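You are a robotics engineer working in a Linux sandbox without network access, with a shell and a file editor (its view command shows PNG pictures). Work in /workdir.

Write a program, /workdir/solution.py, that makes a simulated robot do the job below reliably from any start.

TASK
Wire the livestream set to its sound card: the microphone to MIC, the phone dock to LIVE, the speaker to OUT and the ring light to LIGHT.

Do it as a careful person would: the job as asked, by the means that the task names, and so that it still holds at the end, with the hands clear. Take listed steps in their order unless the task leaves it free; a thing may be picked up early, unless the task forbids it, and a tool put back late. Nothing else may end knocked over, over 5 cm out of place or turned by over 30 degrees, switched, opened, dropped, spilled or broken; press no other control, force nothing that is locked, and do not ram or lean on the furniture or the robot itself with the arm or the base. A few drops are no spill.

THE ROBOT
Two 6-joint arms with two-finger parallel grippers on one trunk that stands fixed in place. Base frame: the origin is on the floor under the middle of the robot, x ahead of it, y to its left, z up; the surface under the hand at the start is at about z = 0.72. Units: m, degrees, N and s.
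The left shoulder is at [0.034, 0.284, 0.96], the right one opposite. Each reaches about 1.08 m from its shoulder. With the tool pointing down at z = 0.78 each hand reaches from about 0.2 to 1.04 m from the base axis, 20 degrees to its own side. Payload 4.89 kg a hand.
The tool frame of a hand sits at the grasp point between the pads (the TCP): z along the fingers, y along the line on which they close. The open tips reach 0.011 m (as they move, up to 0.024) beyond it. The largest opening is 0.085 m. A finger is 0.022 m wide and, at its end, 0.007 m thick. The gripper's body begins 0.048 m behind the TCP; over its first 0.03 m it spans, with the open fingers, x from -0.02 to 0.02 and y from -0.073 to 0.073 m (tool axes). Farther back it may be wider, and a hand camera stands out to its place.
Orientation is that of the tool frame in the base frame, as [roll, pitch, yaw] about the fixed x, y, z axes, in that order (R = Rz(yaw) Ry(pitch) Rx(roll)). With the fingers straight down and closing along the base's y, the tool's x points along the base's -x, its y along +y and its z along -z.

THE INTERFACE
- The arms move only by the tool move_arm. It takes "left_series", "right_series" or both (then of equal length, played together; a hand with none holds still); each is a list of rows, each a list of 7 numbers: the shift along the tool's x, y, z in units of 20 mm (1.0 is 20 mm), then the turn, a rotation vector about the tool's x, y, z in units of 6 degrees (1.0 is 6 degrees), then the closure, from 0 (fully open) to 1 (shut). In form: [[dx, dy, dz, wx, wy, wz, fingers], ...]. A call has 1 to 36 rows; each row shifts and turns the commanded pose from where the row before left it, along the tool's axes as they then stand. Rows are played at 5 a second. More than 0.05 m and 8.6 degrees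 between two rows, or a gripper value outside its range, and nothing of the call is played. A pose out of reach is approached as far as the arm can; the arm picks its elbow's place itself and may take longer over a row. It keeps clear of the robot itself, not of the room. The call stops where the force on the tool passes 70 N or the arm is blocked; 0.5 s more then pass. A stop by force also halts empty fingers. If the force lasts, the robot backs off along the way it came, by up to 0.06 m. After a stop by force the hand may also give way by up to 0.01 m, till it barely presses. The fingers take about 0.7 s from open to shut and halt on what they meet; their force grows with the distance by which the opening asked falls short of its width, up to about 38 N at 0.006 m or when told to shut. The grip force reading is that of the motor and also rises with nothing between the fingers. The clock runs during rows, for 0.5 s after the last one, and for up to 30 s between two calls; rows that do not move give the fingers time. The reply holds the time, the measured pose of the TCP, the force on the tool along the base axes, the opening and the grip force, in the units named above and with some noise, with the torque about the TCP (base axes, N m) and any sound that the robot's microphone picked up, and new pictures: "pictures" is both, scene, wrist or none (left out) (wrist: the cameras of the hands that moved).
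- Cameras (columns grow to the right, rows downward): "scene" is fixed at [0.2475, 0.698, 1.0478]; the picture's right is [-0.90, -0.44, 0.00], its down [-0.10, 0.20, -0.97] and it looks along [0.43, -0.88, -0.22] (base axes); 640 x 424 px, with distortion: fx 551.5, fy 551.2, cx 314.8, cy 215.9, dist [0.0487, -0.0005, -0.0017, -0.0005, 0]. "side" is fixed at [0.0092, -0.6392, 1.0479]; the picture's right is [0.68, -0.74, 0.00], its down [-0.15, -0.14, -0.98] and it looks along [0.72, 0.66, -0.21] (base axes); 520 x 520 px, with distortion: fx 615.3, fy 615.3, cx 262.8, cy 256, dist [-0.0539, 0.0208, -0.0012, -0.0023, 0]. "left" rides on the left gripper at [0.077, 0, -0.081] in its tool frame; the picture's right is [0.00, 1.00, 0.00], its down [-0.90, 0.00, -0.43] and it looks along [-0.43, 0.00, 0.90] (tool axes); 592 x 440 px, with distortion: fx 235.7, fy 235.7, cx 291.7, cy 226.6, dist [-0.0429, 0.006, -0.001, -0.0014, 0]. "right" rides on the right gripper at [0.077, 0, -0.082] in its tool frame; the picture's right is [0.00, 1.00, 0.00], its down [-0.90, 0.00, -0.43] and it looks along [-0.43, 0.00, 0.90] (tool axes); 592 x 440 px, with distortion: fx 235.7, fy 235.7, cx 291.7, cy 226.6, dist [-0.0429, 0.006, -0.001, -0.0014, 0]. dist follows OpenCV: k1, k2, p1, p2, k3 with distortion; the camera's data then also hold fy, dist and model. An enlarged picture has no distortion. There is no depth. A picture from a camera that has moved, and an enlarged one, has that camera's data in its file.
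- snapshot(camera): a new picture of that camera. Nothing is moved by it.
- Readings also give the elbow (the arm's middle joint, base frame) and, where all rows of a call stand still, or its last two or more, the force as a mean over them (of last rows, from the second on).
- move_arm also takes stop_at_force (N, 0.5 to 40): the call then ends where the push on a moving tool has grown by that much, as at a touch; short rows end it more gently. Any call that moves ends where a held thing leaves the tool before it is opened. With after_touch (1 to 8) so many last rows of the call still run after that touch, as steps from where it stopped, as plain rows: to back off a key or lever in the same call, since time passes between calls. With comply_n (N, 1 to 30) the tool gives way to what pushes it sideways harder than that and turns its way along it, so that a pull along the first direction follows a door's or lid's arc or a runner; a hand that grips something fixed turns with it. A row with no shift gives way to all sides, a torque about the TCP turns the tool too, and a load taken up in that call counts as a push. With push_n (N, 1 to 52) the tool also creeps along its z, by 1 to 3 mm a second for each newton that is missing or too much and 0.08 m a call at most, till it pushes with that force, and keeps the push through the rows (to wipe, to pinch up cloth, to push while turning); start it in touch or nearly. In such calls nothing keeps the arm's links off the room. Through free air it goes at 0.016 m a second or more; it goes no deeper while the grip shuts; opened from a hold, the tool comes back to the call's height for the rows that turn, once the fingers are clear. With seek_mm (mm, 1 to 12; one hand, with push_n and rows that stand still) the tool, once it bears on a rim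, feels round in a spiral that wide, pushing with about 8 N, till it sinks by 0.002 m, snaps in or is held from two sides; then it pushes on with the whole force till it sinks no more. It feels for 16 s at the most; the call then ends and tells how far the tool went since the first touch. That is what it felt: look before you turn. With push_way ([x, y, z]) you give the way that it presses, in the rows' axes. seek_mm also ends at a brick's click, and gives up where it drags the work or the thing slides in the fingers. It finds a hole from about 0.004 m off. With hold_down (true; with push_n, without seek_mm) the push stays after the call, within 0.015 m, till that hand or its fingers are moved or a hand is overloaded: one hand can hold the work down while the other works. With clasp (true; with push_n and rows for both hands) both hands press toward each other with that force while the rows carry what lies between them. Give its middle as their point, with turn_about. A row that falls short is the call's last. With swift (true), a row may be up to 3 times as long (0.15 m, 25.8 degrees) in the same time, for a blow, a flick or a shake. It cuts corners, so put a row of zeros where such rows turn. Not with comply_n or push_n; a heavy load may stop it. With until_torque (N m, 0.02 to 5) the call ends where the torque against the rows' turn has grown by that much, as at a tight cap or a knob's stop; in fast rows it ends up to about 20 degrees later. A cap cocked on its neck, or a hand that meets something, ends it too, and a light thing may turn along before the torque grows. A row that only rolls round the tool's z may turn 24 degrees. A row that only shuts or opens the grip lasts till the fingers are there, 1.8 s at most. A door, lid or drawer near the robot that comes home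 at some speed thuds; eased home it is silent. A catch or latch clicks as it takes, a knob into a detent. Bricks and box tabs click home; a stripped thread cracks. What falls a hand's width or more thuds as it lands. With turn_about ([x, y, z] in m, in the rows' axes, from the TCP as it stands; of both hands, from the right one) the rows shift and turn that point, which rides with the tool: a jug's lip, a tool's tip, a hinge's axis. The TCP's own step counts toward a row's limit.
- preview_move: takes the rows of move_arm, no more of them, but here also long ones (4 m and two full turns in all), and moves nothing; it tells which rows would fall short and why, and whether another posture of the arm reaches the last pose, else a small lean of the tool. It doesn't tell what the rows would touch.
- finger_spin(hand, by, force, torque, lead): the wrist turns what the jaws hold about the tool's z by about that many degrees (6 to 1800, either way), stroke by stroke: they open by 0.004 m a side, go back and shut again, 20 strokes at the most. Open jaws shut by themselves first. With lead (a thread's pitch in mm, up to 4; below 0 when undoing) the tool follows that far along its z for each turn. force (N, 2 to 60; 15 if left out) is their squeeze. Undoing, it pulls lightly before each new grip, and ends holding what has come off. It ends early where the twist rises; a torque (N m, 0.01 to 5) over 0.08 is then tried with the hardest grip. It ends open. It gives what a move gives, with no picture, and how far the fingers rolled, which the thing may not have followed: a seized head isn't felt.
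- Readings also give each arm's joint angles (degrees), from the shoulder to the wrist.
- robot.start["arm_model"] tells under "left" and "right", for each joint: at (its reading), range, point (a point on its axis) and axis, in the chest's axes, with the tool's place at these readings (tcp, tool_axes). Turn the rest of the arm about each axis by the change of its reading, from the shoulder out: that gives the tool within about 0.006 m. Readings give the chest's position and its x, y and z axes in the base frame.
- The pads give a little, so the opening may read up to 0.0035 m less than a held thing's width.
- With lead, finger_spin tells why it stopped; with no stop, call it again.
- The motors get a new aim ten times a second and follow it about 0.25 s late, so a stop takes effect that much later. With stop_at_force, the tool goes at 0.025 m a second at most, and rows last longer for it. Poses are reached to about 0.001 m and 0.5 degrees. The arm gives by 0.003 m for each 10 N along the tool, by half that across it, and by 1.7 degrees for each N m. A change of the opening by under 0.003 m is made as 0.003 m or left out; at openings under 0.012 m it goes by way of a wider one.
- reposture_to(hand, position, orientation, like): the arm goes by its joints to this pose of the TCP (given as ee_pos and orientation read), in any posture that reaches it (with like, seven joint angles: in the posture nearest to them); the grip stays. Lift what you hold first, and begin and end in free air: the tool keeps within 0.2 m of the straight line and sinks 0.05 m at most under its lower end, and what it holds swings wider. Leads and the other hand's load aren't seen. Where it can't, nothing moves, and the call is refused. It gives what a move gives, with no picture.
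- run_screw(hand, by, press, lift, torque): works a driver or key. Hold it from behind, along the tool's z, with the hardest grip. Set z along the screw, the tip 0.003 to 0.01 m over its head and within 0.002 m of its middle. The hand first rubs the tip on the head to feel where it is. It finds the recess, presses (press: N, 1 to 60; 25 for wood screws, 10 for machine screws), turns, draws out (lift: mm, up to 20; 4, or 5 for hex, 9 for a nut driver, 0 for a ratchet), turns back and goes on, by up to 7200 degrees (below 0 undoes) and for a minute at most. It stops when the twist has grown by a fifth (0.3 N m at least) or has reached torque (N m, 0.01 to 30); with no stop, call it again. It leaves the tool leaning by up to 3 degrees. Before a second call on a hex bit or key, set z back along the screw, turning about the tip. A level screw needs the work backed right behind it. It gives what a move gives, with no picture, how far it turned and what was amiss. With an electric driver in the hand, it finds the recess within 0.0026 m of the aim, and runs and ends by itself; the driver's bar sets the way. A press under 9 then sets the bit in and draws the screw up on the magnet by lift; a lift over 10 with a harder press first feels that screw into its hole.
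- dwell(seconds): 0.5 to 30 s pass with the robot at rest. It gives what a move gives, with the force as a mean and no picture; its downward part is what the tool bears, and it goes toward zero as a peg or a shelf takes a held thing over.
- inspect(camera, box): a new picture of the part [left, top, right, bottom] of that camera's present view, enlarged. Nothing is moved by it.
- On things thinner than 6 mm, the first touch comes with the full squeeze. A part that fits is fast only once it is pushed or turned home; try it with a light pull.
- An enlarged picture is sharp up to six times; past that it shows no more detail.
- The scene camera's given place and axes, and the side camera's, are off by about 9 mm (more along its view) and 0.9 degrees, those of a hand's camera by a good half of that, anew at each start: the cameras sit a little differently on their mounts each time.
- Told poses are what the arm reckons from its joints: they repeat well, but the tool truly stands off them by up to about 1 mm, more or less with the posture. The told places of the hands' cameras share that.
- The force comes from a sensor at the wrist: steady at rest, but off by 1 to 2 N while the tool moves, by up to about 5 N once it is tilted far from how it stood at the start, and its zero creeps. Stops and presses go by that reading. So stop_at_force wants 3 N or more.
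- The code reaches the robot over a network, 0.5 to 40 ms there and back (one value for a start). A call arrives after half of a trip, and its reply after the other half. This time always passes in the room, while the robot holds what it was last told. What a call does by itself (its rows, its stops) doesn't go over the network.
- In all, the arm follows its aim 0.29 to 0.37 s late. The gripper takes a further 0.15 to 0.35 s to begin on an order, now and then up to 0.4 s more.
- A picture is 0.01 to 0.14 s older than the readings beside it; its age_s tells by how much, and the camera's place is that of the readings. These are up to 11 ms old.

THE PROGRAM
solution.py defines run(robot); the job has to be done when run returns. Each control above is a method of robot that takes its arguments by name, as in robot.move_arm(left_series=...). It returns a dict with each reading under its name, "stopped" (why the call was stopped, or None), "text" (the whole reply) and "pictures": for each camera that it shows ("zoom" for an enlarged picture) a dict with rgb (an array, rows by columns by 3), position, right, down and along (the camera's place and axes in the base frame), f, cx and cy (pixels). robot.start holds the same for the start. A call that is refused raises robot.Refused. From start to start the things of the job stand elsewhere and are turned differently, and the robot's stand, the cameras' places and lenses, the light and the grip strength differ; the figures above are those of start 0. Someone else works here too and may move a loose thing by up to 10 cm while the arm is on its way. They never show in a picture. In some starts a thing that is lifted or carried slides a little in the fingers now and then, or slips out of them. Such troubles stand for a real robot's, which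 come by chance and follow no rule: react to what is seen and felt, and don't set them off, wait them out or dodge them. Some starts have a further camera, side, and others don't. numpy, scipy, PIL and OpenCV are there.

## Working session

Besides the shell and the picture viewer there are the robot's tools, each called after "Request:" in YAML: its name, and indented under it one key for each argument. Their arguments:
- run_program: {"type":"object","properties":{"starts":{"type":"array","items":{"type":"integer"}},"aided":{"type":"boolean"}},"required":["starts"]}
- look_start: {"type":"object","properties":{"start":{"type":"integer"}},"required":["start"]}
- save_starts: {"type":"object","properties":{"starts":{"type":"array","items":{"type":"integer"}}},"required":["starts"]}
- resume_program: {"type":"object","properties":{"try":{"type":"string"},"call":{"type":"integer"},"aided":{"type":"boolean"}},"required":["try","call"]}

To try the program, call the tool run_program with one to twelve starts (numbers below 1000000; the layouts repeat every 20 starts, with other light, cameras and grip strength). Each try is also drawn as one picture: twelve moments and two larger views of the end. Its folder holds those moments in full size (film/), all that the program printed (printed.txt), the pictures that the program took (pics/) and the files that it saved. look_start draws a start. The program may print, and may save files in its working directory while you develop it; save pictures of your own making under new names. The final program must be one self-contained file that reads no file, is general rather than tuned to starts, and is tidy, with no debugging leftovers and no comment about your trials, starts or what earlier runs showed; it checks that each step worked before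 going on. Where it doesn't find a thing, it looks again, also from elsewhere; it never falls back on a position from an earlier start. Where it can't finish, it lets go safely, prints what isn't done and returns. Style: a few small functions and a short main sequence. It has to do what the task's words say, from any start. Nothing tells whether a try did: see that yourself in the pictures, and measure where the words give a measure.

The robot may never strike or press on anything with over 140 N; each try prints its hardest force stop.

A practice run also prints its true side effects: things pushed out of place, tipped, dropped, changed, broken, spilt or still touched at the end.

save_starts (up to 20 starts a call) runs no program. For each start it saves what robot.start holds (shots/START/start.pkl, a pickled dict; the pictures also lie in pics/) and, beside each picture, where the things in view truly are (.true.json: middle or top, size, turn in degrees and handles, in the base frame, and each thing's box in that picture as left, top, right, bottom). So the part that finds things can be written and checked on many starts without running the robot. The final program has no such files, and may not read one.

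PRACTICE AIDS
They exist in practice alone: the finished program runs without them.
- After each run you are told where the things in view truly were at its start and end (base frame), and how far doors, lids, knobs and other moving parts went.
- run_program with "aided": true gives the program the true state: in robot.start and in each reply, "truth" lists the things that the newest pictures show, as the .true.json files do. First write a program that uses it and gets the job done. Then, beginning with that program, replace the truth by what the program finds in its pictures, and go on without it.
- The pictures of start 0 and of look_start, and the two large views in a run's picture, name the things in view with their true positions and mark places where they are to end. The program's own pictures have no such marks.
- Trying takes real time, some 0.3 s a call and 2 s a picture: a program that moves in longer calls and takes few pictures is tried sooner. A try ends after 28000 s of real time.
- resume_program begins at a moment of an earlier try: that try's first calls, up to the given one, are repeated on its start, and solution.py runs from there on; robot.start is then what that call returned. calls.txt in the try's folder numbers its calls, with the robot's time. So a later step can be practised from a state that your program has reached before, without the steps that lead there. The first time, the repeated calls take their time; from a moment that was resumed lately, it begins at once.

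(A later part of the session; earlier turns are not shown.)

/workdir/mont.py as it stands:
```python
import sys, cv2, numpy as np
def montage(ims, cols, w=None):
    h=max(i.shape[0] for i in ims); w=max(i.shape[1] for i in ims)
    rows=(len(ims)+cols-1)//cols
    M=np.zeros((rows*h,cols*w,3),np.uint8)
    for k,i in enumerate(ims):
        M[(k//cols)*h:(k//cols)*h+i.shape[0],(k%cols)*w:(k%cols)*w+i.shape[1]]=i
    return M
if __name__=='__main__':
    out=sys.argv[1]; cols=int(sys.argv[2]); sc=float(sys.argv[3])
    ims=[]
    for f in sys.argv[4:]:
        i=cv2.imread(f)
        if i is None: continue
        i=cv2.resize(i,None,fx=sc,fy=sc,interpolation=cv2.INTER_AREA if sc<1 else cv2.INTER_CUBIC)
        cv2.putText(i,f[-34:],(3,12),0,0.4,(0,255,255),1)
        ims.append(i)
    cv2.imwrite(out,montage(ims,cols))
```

Request:
run_program:
  starts: [30000,30101,30202,30303,30404,30505,30606,30707,30808,30909]

```text
start 30000: the program ran to its end; ended at 577 s after 408 calls; force stops 0; side effects: none; picture: runs/036_start30000/film.png
truly, at the start (base frame, m): red lead middle [0.495, 0.179, 0.723]; red plug middle [0.592, 0.228, 0.727], turned -88.0 degrees; red plug middle [0.595, 0.137, 0.727], turned -88.0 degrees; white lead middle [0.562, 0.047, 0.723]; white plug middle [0.643, 0.103, 0.725], turned -83.0 degrees; white plug middle [0.654, 0.011, 0.725], turned -83.0 degrees; yellow lead middle [0.588, -0.061, 0.723]; yellow plug middle [0.69, -0.071, 0.726], turned -122.0 degrees; yellow plug middle [0.641, -0.148, 0.726], turned -122.0 degrees; black lead middle [0.601, -0.312, 0.723]; black plug middle [0.676, -0.246, 0.725], turned -76.0 degrees; black plug middle [0.698, -0.335, 0.726], turned -76.0 degrees; shadow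 drum middle [0.62, -0.455, 0.759], turned -90.0 degrees; electric candle middle [0.575, -0.54, 0.762], turned -90.0 degrees
truly, at the end (base frame, m): red lead middle [0.656, 0.151, 0.745]; red plug middle [0.743, 0.24, 0.756], turned -90.0 degrees; red plug middle [0.743, 0.062, 0.756], turned -90.0 degrees; white lead middle [0.646, 0.084, 0.746]; white plug middle [0.731, 0.142, 0.756], turned -90.0 degrees; white plug middle [0.731, 0.026, 0.756], turned -90.0 degrees; yellow lead middle [0.647, -0.105, 0.743]; yellow plug middle [0.735, -0.046, 0.756], turned -90.0 degrees; yellow plug middle [0.735, -0.165, 0.756], turned -91.0 degrees; black lead middle [0.655, -0.171, 0.748]; black plug middle [0.732, -0.082, 0.756], turned -90.0 degrees; black plug middle [0.733, -0.262, 0.756], turned -91.0 degrees; shadow drum middle [0.62, -0.455, 0.759], turned -90.0 degrees; sweets tray leaflet middle [0.934, -0.45, 0.853], turned 90.0 degrees; electric candle middle [0.575, -0.54, 0.762], turned -90.0 degrees; green lantern roof middle [0.755, -0.555, 0.741], turned -90.0 degrees
All four leads are plugged in.

start 30101: the program ran to its end; ended at 535 s after 404 calls; force stops 0; side effects: none; picture: runs/036_start30101/film.png
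truly, at the start (base frame, m): red lead middle [0.505, 0.16, 0.725]; red plug middle [0.592, 0.219, 0.727], turned -84.0 degrees; red plug middle [0.614, 0.127, 0.727], turned -84.0 degrees; white lead middle [0.541, 0.108, 0.723]; white plug middle [0.623, 0.162, 0.725], turned -85.0 degrees; white plug middle [0.632, 0.07, 0.725], turned -85.0 degrees; yellow lead middle [0.522, -0.022, 0.723]; yellow plug middle [0.608, 0.032, 0.726], turned -85.0 degrees; yellow plug middle [0.617, -0.06, 0.726], turned -85.0 degrees; black lead middle [0.466, -0.175, 0.723]; black plug middle [0.56, -0.141, 0.725], turned -97.0 degrees; black plug middle [0.548, -0.232, 0.726], turned -97.0 degrees; shadow drum middle [0.57, -0.405, 0.759], turned -90.0 degrees; sweets tray leaflet middle [0.884, -0.4, 0.853], turned 90.0 degrees; green lantern roof middle [0.705, -0.505, 0.741], turned -90.0 degrees; electric candle middle [0.525, -0.49, 0.762], turned -90.0 degrees
truly, at the end (base frame, m): red lead middle [0.605, 0.201, 0.747]; red plug middle [0.693, 0.29, 0.756], turned -90.0 degrees; red plug middle [0.693, 0.112, 0.756], turned -90.0 degrees; white lead middle [0.597, 0.134, 0.744]; white plug middle [0.681, 0.192, 0.756], turned -90.0 degrees; white plug middle [0.681, 0.076, 0.756], turned -90.0 degrees; yellow lead middle [0.597, -0.055, 0.743]; yellow plug middle [0.685, 0.004, 0.756], turned -90.0 degrees; yellow plug middle [0.685, -0.115, 0.756], turned -90.0 degrees; black lead middle [0.605, -0.121, 0.747]; black plug middle [0.682, -0.032, 0.756], turned -90.0 degrees; black plug middle [0.683, -0.212, 0.756], turned -90.0 degrees; shadow drum middle [0.57, -0.405, 0.759], turned -90.0 degrees; sweets tray leaflet middle [0.884, -0.4, 0.853], turned 90.0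 degrees; electric candle middle [0.525, -0.49, 0.762], turned -90.0 degrees; green lantern roof middle [0.705, -0.505, 0.741], turned -90.0 degrees
All four leads are plugged in.

start 30202: the program ran to its end; ended at 572 s after 413 calls; force stops 0; side effects: none; picture: runs/036_start30202/film.png
truly, at the start (base frame, m): red lead middle [0.533, 0.232, 0.723]; red plug middle [0.642, 0.229, 0.727], turned -117.0 degrees; red plug middle [0.601, 0.147, 0.727], turned -116.0 degrees; white lead middle [0.57, 0.081, 0.723]; white plug middle [0.668, 0.095, 0.725], turned -110.0 degrees; white plug middle [0.636, 0.008, 0.725], turned -110.0 degrees; yellow lead middle [0.545, -0.034, 0.723]; yellow plug middle [0.645, -0.051, 0.726], turned -126.0 degrees; yellow plug middle [0.59, -0.125, 0.726], turned -126.0 degrees; black lead middle [0.605, -0.24, 0.723]; black plug middle [0.703, -0.221, 0.725], turned -107.0 degrees; black plug middle [0.677, -0.309, 0.726], turned -106.0 degrees; shadow drum middle [0.62, -0.455, 0.759], turned -90.0 degrees; electric candle middle [0.575, -0.54, 0.762], turned -90.0 degrees; green lantern roof middle [0.755, -0.555, 0.741], turned -90.0 degrees; sweets tray leaflet middle [0.934, -0.45, 0.853], turned 90.0 degrees
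truly, at the end (base frame, m): red lead middle [0.655, 0.151, 0.745]; red plug middle [0.743, 0.24, 0.756], turned -90.0 degrees; red plug middle [0.743, 0.062, 0.756], turned -90.0 degrees; white lead middle [0.646, 0.084, 0.746]; white plug middle [0.731, 0.142, 0.756], turned -90.0 degrees; white plug middle [0.731, 0.026, 0.756], turned -90.0 degrees; yellow lead middle [0.647, -0.105, 0.743]; yellow plug middle [0.735, -0.046, 0.756], turned -90.0 degrees; yellow plug middle [0.735, -0.165, 0.756], turned -90.0 degrees; black lead middle [0.655, -0.171, 0.748]; black plug middle [0.732, -0.082, 0.756], turned -90.0 degrees; black plug middle [0.733, -0.262, 0.756], turned -90.0 degrees; shadow drum middle [0.62, -0.455, 0.759], turned -90.0 degrees; sweets tray leaflet middle [0.934, -0.45, 0.853], turned 90.0 degrees; electric candle middle [0.575, -0.54, 0.762], turned -90.0 degrees; green lantern roof middle [0.755, -0.555, 0.741], turned -90.0 degrees
All four leads are plugged in.

start 30303: the program ran to its end; ended at 544 s after 404 calls; force stops 0; side effects: none; picture: runs/036_start30303/film.png
truly, at the start (base frame, m): red lead middle [0.409, -0.229, 0.719]; red plug middle [0.357, -0.133, 0.727], turned 3.0 degrees; red plug middle [0.449, -0.128, 0.727], turned 3.0 degrees; white lead middle [0.615, -0.099, 0.724]; white plug middle [0.601, -0.001, 0.725], turned -20.0 degrees; white plug middle [0.688, -0.032, 0.725], turned -20.0 degrees; yellow lead middle [0.684, -0.127, 0.723]; yellow plug middle [0.645, -0.034, 0.726], turned -4.0 degrees; yellow plug middle [0.737, -0.04, 0.726], turned -4.0 degrees; black lead middle [0.855, -0.13, 0.723]; black plug middle [0.813, -0.039, 0.725], turned -3.0 degrees; black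 plug middle [0.905, -0.044, 0.726], turned -3.0 degrees; phin leaflet middle [0.61, 0.234, 0.853], turned -180.0 degrees; gold phin cup middle [0.455, 0.405, 0.75], turned -180.0 degrees; blue phin lid middle [0.34, 0.39, 0.737], turned -180.0 degrees; red phin cup middle [0.735, 0.415, 0.75], turned -180.0 degrees
truly, at the end (base frame, m): red lead middle [0.449, -0.044, 0.745]; red plug middle [0.36, 0.043, 0.756], turned 0.0 degrees; red plug middle [0.538, 0.043, 0.756], turned 0.0 degrees; white lead middle [0.516, -0.054, 0.746]; white plug middle [0.458, 0.031, 0.756], turned 0.0 degrees; white plug middle [0.574, 0.031, 0.756], turned 0.0 degrees; yellow lead middle [0.706, -0.053, 0.743]; yellow plug middle [0.646, 0.035, 0.756], turned 0.0 degrees; yellow plug middle [0.765, 0.035, 0.756], turned 0.0 degrees; black lead middle [0.772, -0.045, 0.748]; black plug middle [0.682, 0.032, 0.756], turned 0.0 degrees; black plug middle [0.862, 0.033, 0.756], turned 1.0 degrees; shadow drum middle [1.055, -0.08, 0.759], turned 0.0 degrees; sweets tray leaflet middle [1.05, 0.234, 0.853], turned -180.0 degrees; green lantern roof middle [1.155, 0.055, 0.741], turned 0.0 degrees; electric candle middle [1.14, -0.125, 0.762], turned 0.0 degrees
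All four leads are plugged in.

start 30404: the program ran to its end; ended at 543 s after 401 calls; force stops 0; side effects: none; picture: runs/036_start30404/film.png
truly, at the start (base frame, m): red lead middle [0.524, 0.223, 0.723]; red plug middle [0.63, 0.25, 0.727], turned -101.0 degrees; red plug middle [0.612, 0.16, 0.727], turned -101.0 degrees; white lead middle [0.528, 0.084, 0.723]; white plug middle [0.625, 0.102, 0.725], turned -108.0 degrees; white plug middle [0.597, 0.014, 0.725], turned -108.0 degrees; yellow lead middle [0.532, -0.126, 0.723]; yellow plug middle [0.614, -0.066, 0.726], turned -81.0 degrees; yellow plug middle [0.629, -0.157, 0.726], turned -81.0 degrees; black lead middle [0.485, -0.297, 0.723]; black plug middle [0.567, -0.241, 0.725], turned -83.0 degrees; black plug middle [0.578, -0.332, 0.726], turned -83.0 degrees; shadow drum middle [0.57, -0.505, 0.759], turned -90.0 degrees; sweets tray leaflet middle [0.884, -0.5, 0.853], turned 90.0 degrees; electric candle middle [0.525, -0.59, 0.762], turned -90.0 degrees; green lantern roof middle [0.705, -0.605, 0.741], turned -90.0 degrees
truly, at the end (base frame, m): red lead middle [0.605, 0.101, 0.747]; red plug middle [0.693, 0.19, 0.756], turned -90.0 degrees; red plug middle [0.693, 0.012, 0.756], turned -90.0 degrees; white lead middle [0.597, 0.034, 0.743]; white plug middle [0.681, 0.092, 0.756], turned -90.0 degrees; white plug middle [0.681, -0.024, 0.756], turned -90.0 degrees; yellow lead middle [0.597, -0.155, 0.742]; yellow plug middle [0.685, -0.096, 0.756], turned -90.0 degrees; yellow plug middle [0.685, -0.215, 0.756], turned -90.0 degrees; black lead middle [0.605, -0.221, 0.747]; black plug middle [0.682, -0.132, 0.756], turned -90.0 degrees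; black plug middle [0.683, -0.312, 0.756], turned -90.0 degrees; shadow drum middle [0.57, -0.505, 0.759], turned -90.0 degrees; sweets tray leaflet middle [0.884, -0.5, 0.853], turned 90.0 degrees; electric candle middle [0.525, -0.59, 0.762], turned -90.0 degrees; green lantern roof middle [0.705, -0.605, 0.741], turned -90.0 degrees
All four leads are plugged in.

start 30505: the program ran to its end; ended at 607 s after 437 calls; force stops 0; side effects: none; picture: runs/036_start30505/film.png
truly, at the start (base frame, m): red lead middle [0.562, 0.256, 0.723]; red plug middle [0.671, 0.248, 0.727], turned -119.0 degrees; red plug middle [0.626, 0.168, 0.727], turned -119.0 degrees; white lead middle [0.507, 0.011, 0.722]; white plug middle [0.545, 0.093, 0.725], turned -62.0 degrees; white plug middle [0.622, 0.008, 0.725], turned -72.0 degrees; yellow lead middle [0.539, 0.014, 0.724]; yellow plug middle [0.647, 0.043, 0.726], turned -96.0 degrees; yellow plug middle [0.611, -0.04, 0.726], turned -91.0 degrees; black lead middle [0.618, -0.315, 0.723]; black plug middle [0.688, -0.244, 0.725], turned -73.0 degrees; black plug middle [0.716, -0.332, 0.726], turned -72.0 degrees; phin leaflet middle [0.934, -0.01, 0.853], turned 90.0 degrees; shadow drum middle [0.62, -0.455, 0.759], turned -90.0 degrees
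truly, at the end (base frame, m): red lead middle [0.656, 0.151, 0.745]; red plug middle [0.743, 0.24, 0.756], turned -90.0 degrees; red plug middle [0.743, 0.062, 0.756], turned -90.0 degrees; white lead middle [0.646, 0.084, 0.745]; white plug middle [0.731, 0.142, 0.756], turned -90.0 degrees; white plug middle [0.731, 0.026, 0.756], turned -90.0 degrees; yellow lead middle [0.647, -0.105, 0.743]; yellow plug middle [0.735, -0.046, 0.756], turned -90.0 degrees; yellow plug middle [0.735, -0.165, 0.756], turned -90.0 degrees; black lead middle [0.655, -0.172, 0.748]; black plug middle [0.732, -0.082, 0.756], turned -90.0 degrees; black plug middle [0.733, -0.262, 0.756], turned -90.0 degrees; shadow drum middle [0.62, -0.455, 0.759], turned -90.0 degrees; sweets tray leaflet middle [0.934, -0.45, 0.853], turned 90.0 degrees; electric candle middle [0.575, -0.54, 0.762], turned -90.0 degrees; green lantern roof middle [0.755, -0.555, 0.741], turned -90.0 degrees
yellow lead: no place to drag the plug to
All four leads are plugged in.

start 30606: the program ran to its end; ended at 660 s after 450 calls; force stops 0; side effects: none; picture: runs/036_start30606/film.png
truly, at the start (base frame, m): red lead middle [0.586, 0.27, 0.723]; red plug middle [0.695, 0.278, 0.727], turned -111.0 degrees; red plug middle [0.662, 0.192, 0.727], turned -111.0 degrees; white lead middle [0.567, -0.056, 0.724]; white plug middle [0.652, -0.005, 0.725], turned -87.0 degrees; white plug middle [0.657, -0.097, 0.725], turned -88.0 degrees; yellow lead middle [0.545, -0.05, 0.726]; yellow plug middle [0.615, -0.045, 0.726], turned 112.0 degrees; yellow plug middle [0.619, -0.104, 0.732], turned 36.0 degrees; black lead middle [0.513, -0.186, 0.723]; black plug middle [0.607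, -0.19, 0.725], turned -126.0 degrees; black plug middle [0.568, -0.277, 0.726], turned -124.0 degrees; shadow drum middle [0.62, -0.455, 0.759], turned -90.0 degrees; electric candle middle [0.575, -0.54, 0.762], turned -90.0 degrees; phin leaflet middle [0.934, -0.01, 0.853], turned 90.0 degrees
truly, at the end (base frame, m): red lead middle [0.656, 0.151, 0.745]; red plug middle [0.743, 0.24, 0.756], turned -90.0 degrees; red plug middle [0.743, 0.062, 0.756], turned -90.0 degrees; white lead middle [0.647, 0.079, 0.747]; white plug middle [0.731, 0.142, 0.756], turned -90.0 degrees; white plug middle [0.731, 0.026, 0.756], turned -90.0 degrees; yellow lead middle [0.708, -0.096, 0.742]; yellow plug middle [0.735, -0.046, 0.756], turned 89.0 degrees; yellow plug middle [0.735, -0.165, 0.756], turned 90.0 degrees; black lead middle [0.656, -0.171, 0.746]; black plug middle [0.732, -0.082, 0.756], turned -90.0 degrees; black plug middle [0.733, -0.262, 0.756], turned -90.0 degrees; shadow drum middle [0.62, -0.455, 0.759], turned -90.0 degrees; sweets tray leaflet middle [0.934, -0.45, 0.853], turned 90.0 degrees; green lantern roof middle [0.755, -0.555, 0.741], turned -90.0 degrees; electric candle middle [0.575, -0.54, 0.762], turned -90.0 degrees
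All four leads are plugged in.

start 30707: the program ran to its end; ended at 599 s after 442 calls; force stops 0; side effects: none; picture: runs/036_start30707/film.png
truly, at the start (base frame, m): red lead middle [0.586, 0.235, 0.723]; red plug middle [0.648, 0.325, 0.727], turned -59.0 degrees; red plug middle [0.695, 0.246, 0.727], turned -59.0 degrees; white lead middle [0.606, 0.022, 0.723]; white plug middle [0.689, 0.075, 0.725], turned -86.0 degrees; white plug middle [0.696, -0.017, 0.725], turned -86.0 degrees; yellow lead middle [0.552, 0.025, 0.724]; yellow plug middle [0.655, 0.025, 0.726], turned -115.0 degrees; yellow plug middle [0.613, -0.056, 0.726], turned -116.0 degrees; black lead middle [0.601, -0.237, 0.723]; black plug middle [0.683, -0.181, 0.725], turned -83.0 degrees; black plug middle [0.694, -0.272, 0.726], turned -83.0 degrees; shadow drum middle [0.62, -0.405, 0.759], turned -90.0 degrees
truly, at the end (base frame, m): red lead middle [0.655, 0.201, 0.745]; red plug middle [0.743, 0.29, 0.756], turned -90.0 degrees; red plug middle [0.743, 0.112, 0.756], turned -90.0 degrees; white lead middle [0.646, 0.134, 0.745]; white plug middle [0.731, 0.192, 0.756], turned -90.0 degrees; white plug middle [0.731, 0.076, 0.756], turned -90.0 degrees; yellow lead middle [0.647, -0.055, 0.742]; yellow plug middle [0.735, 0.004, 0.756], turned -90.0 degrees; yellow plug middle [0.735, -0.115, 0.756], turned -90.0 degrees; black lead middle [0.655, -0.121, 0.747]; black plug middle [0.732, -0.032, 0.756], turned -90.0 degrees; black plug middle [0.733, -0.212, 0.756], turned -90.0 degrees; shadow drum middle [0.62, -0.405, 0.759], turned -90.0 degrees; sweets tray leaflet middle [0.934, -0.4, 0.853], turned 90.0 degrees; electric candle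 middle [0.575, -0.49, 0.762], turned -90.0 degrees; green lantern roof middle [0.755, -0.505, 0.741], turned -90.0 degrees
All four leads are plugged in.

start 30808: the program ran to its end; ended at 598 s after 436 calls; force stops 0; side effects: none; picture: runs/036_start30808/film.png
truly, at the start (base frame, m): red lead middle [0.539, 0.215, 0.723]; red plug middle [0.639, 0.258, 0.727], turned -92.0 degrees; red plug middle [0.636, 0.166, 0.727], turned -92.0 degrees; white lead middle [0.609, 0.019, 0.723]; white plug middle [0.693, 0.063, 0.725], turned -87.0 degrees; white plug middle [0.698, -0.029, 0.725], turned -87.0 degrees; yellow lead middle [0.519, -0.034, 0.723]; yellow plug middle [0.588, 0.042, 0.726], turned -69.0 degrees; yellow plug middle [0.621, -0.044, 0.726], turned -69.0 degrees; black lead middle [0.586, -0.16, 0.723]; black plug middle [0.678, -0.12, 0.725], turned -94.0 degrees; black plug middle [0.672, -0.211, 0.726], turned -94.0 degrees; shadow drum middle [0.62, -0.455, 0.759], turned -90.0 degrees; electric candle middle [0.575, -0.54, 0.762], turned -90.0 degrees
truly, at the end (base frame, m): red lead middle [0.655, 0.151, 0.745]; red plug middle [0.743, 0.24, 0.756], turned -90.0 degrees; red plug middle [0.743, 0.062, 0.756], turned -90.0 degrees; white lead middle [0.646, 0.089, 0.746]; white plug middle [0.731, 0.142, 0.756], turned -90.0 degrees; white plug middle [0.731, 0.026, 0.756], turned -90.0 degrees; yellow lead middle [0.647, -0.105, 0.745]; yellow plug middle [0.735, -0.046, 0.756], turned -90.0 degrees; yellow plug middle [0.735, -0.165, 0.756], turned -90.0 degrees; black lead middle [0.656, -0.171, 0.745]; black plug middle [0.732, -0.082, 0.756], turned -90.0 degrees; black plug middle [0.733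, -0.262, 0.756], turned -90.0 degrees; shadow drum middle [0.62, -0.455, 0.759], turned -90.0 degrees; sweets tray leaflet middle [0.934, -0.45, 0.853], turned 90.0 degrees; electric candle middle [0.575, -0.54, 0.762], turned -90.0 degrees; green lantern roof middle [0.755, -0.555, 0.741], turned -90.0 degrees
All four leads are plugged in.

start 30909: the program ran to its end; ended at 590 s after 428 calls; force stops 0; side effects: none; picture: runs/036_start30909/film.png
truly, at the start (base frame, m): red lead middle [0.374, -0.193, 0.723]; red plug middle [0.356, -0.086, 0.727], turned -15.0 degrees; red plug middle [0.444, -0.11, 0.727], turned -15.0 degrees; white lead middle [0.685, -0.166, 0.724]; white plug middle [0.605, -0.109, 0.725], turned 26.0 degrees; white plug middle [0.688, -0.067, 0.725], turned 26.0 degrees; yellow lead middle [0.681, -0.098, 0.723]; yellow plug middle [0.622, -0.015, 0.726], turned 9.0 degrees; yellow plug middle [0.713, -0.002, 0.726], turned 9.0 degrees; black lead middle [0.844, -0.114, 0.723]; black plug middle [0.805, -0.022, 0.725], turned -5.0 degrees; black plug middle [0.896, -0.029, 0.726], turned -4.0 degrees; phin leaflet middle [0.61, 0.234, 0.853], turned -180.0 degrees; gold phin cup middle [0.455, 0.405, 0.75], turned -180.0 degrees
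truly, at the end (base frame, m): red lead middle [0.449, -0.045, 0.745]; red plug middle [0.36, 0.043, 0.756], turned 0.0 degrees; red plug middle [0.538, 0.043, 0.756], turned 0.0 degrees; white lead middle [0.517, -0.053, 0.745]; white plug middle [0.458, 0.031, 0.756], turned 0.0 degrees; white plug middle [0.574, 0.031, 0.756], turned 0.0 degrees; yellow lead middle [0.706, -0.053, 0.743]; yellow plug middle [0.646, 0.035, 0.756], turned 0.0 degrees; yellow plug middle [0.765, 0.035, 0.756], turned 0.0 degrees; black lead middle [0.771, -0.045, 0.748]; black plug middle [0.682, 0.032, 0.756], turned 0.0 degrees; black plug middle [0.862, 0.033, 0.756], turned 0.0 degrees; shadow drum middle [1.055, -0.08, 0.759], turned 0.0 degrees; sweets tray leaflet middle [1.05, 0.234, 0.853], turned -180.0 degrees; electric candle middle [1.14, -0.125, 0.762], turned 0.0 degrees; green lantern roof middle [1.155, 0.055, 0.741], turned 0.0 degrees
All four leads are plugged in.
```

View /workdir/runs/036_start30606/film.png

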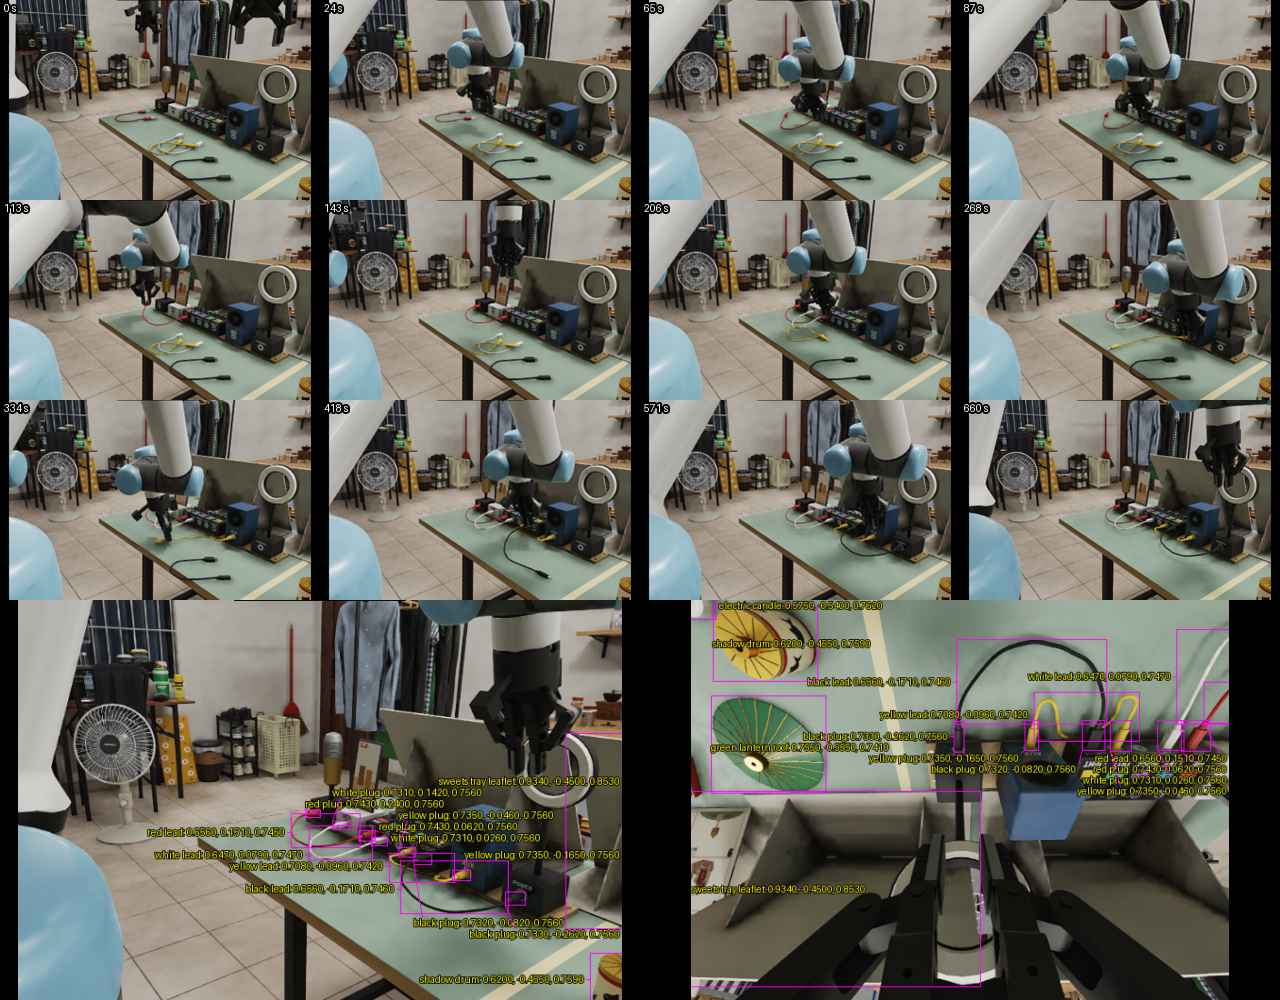

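```bash
cd /workdir && ls runs/036_start30606/pics | grep png | tr '\n' ' '; ls runs/036_start30606/film
```

```text
000_left.png 000_right.png 000_scene.png 000_side.png 006_right.png 010_right.png 012_right.png 015_right.png 017_right.png 019_right.png 022_right.png 024_right.png 026_right.png 029_right.png 031_right.png 033_right.png 036_right.png 038_zoom.png 085_right.png 088_zoom.png 128_right.png 130_zoom.png 160_right.png 162_zoom.png 191_right.png 193_zoom.png 230_right.png 232_zoom.png 248_right.png 250_zoom.png 265_right.png 267_zoom.png 300_right.png 302_zoom.png 329_right.png 331_zoom.png 00_0s.png
01_24s.png
02_65s.png
03_87s.png
04_113s.png
05_143s.png
06_206s.png
07_268s.png
08_334s.png
09_418s.png
10_571s.png
11_660s.png
```

```bash
cd /workdir && python3 - <<'EOF'
import cv2
from mont import montage
p='runs/036_start30606/pics/'
ims=[cv2.resize(cv2.imread(p+n)[::-1,::-1],(740,550)) for n in ('130_zoom.png','193_zoom.png','267_zoom.png','302_zoom.png')]
cv2.imwrite('v/m.png',montage(ims,2))
EOF
```

```text
(no output)
```

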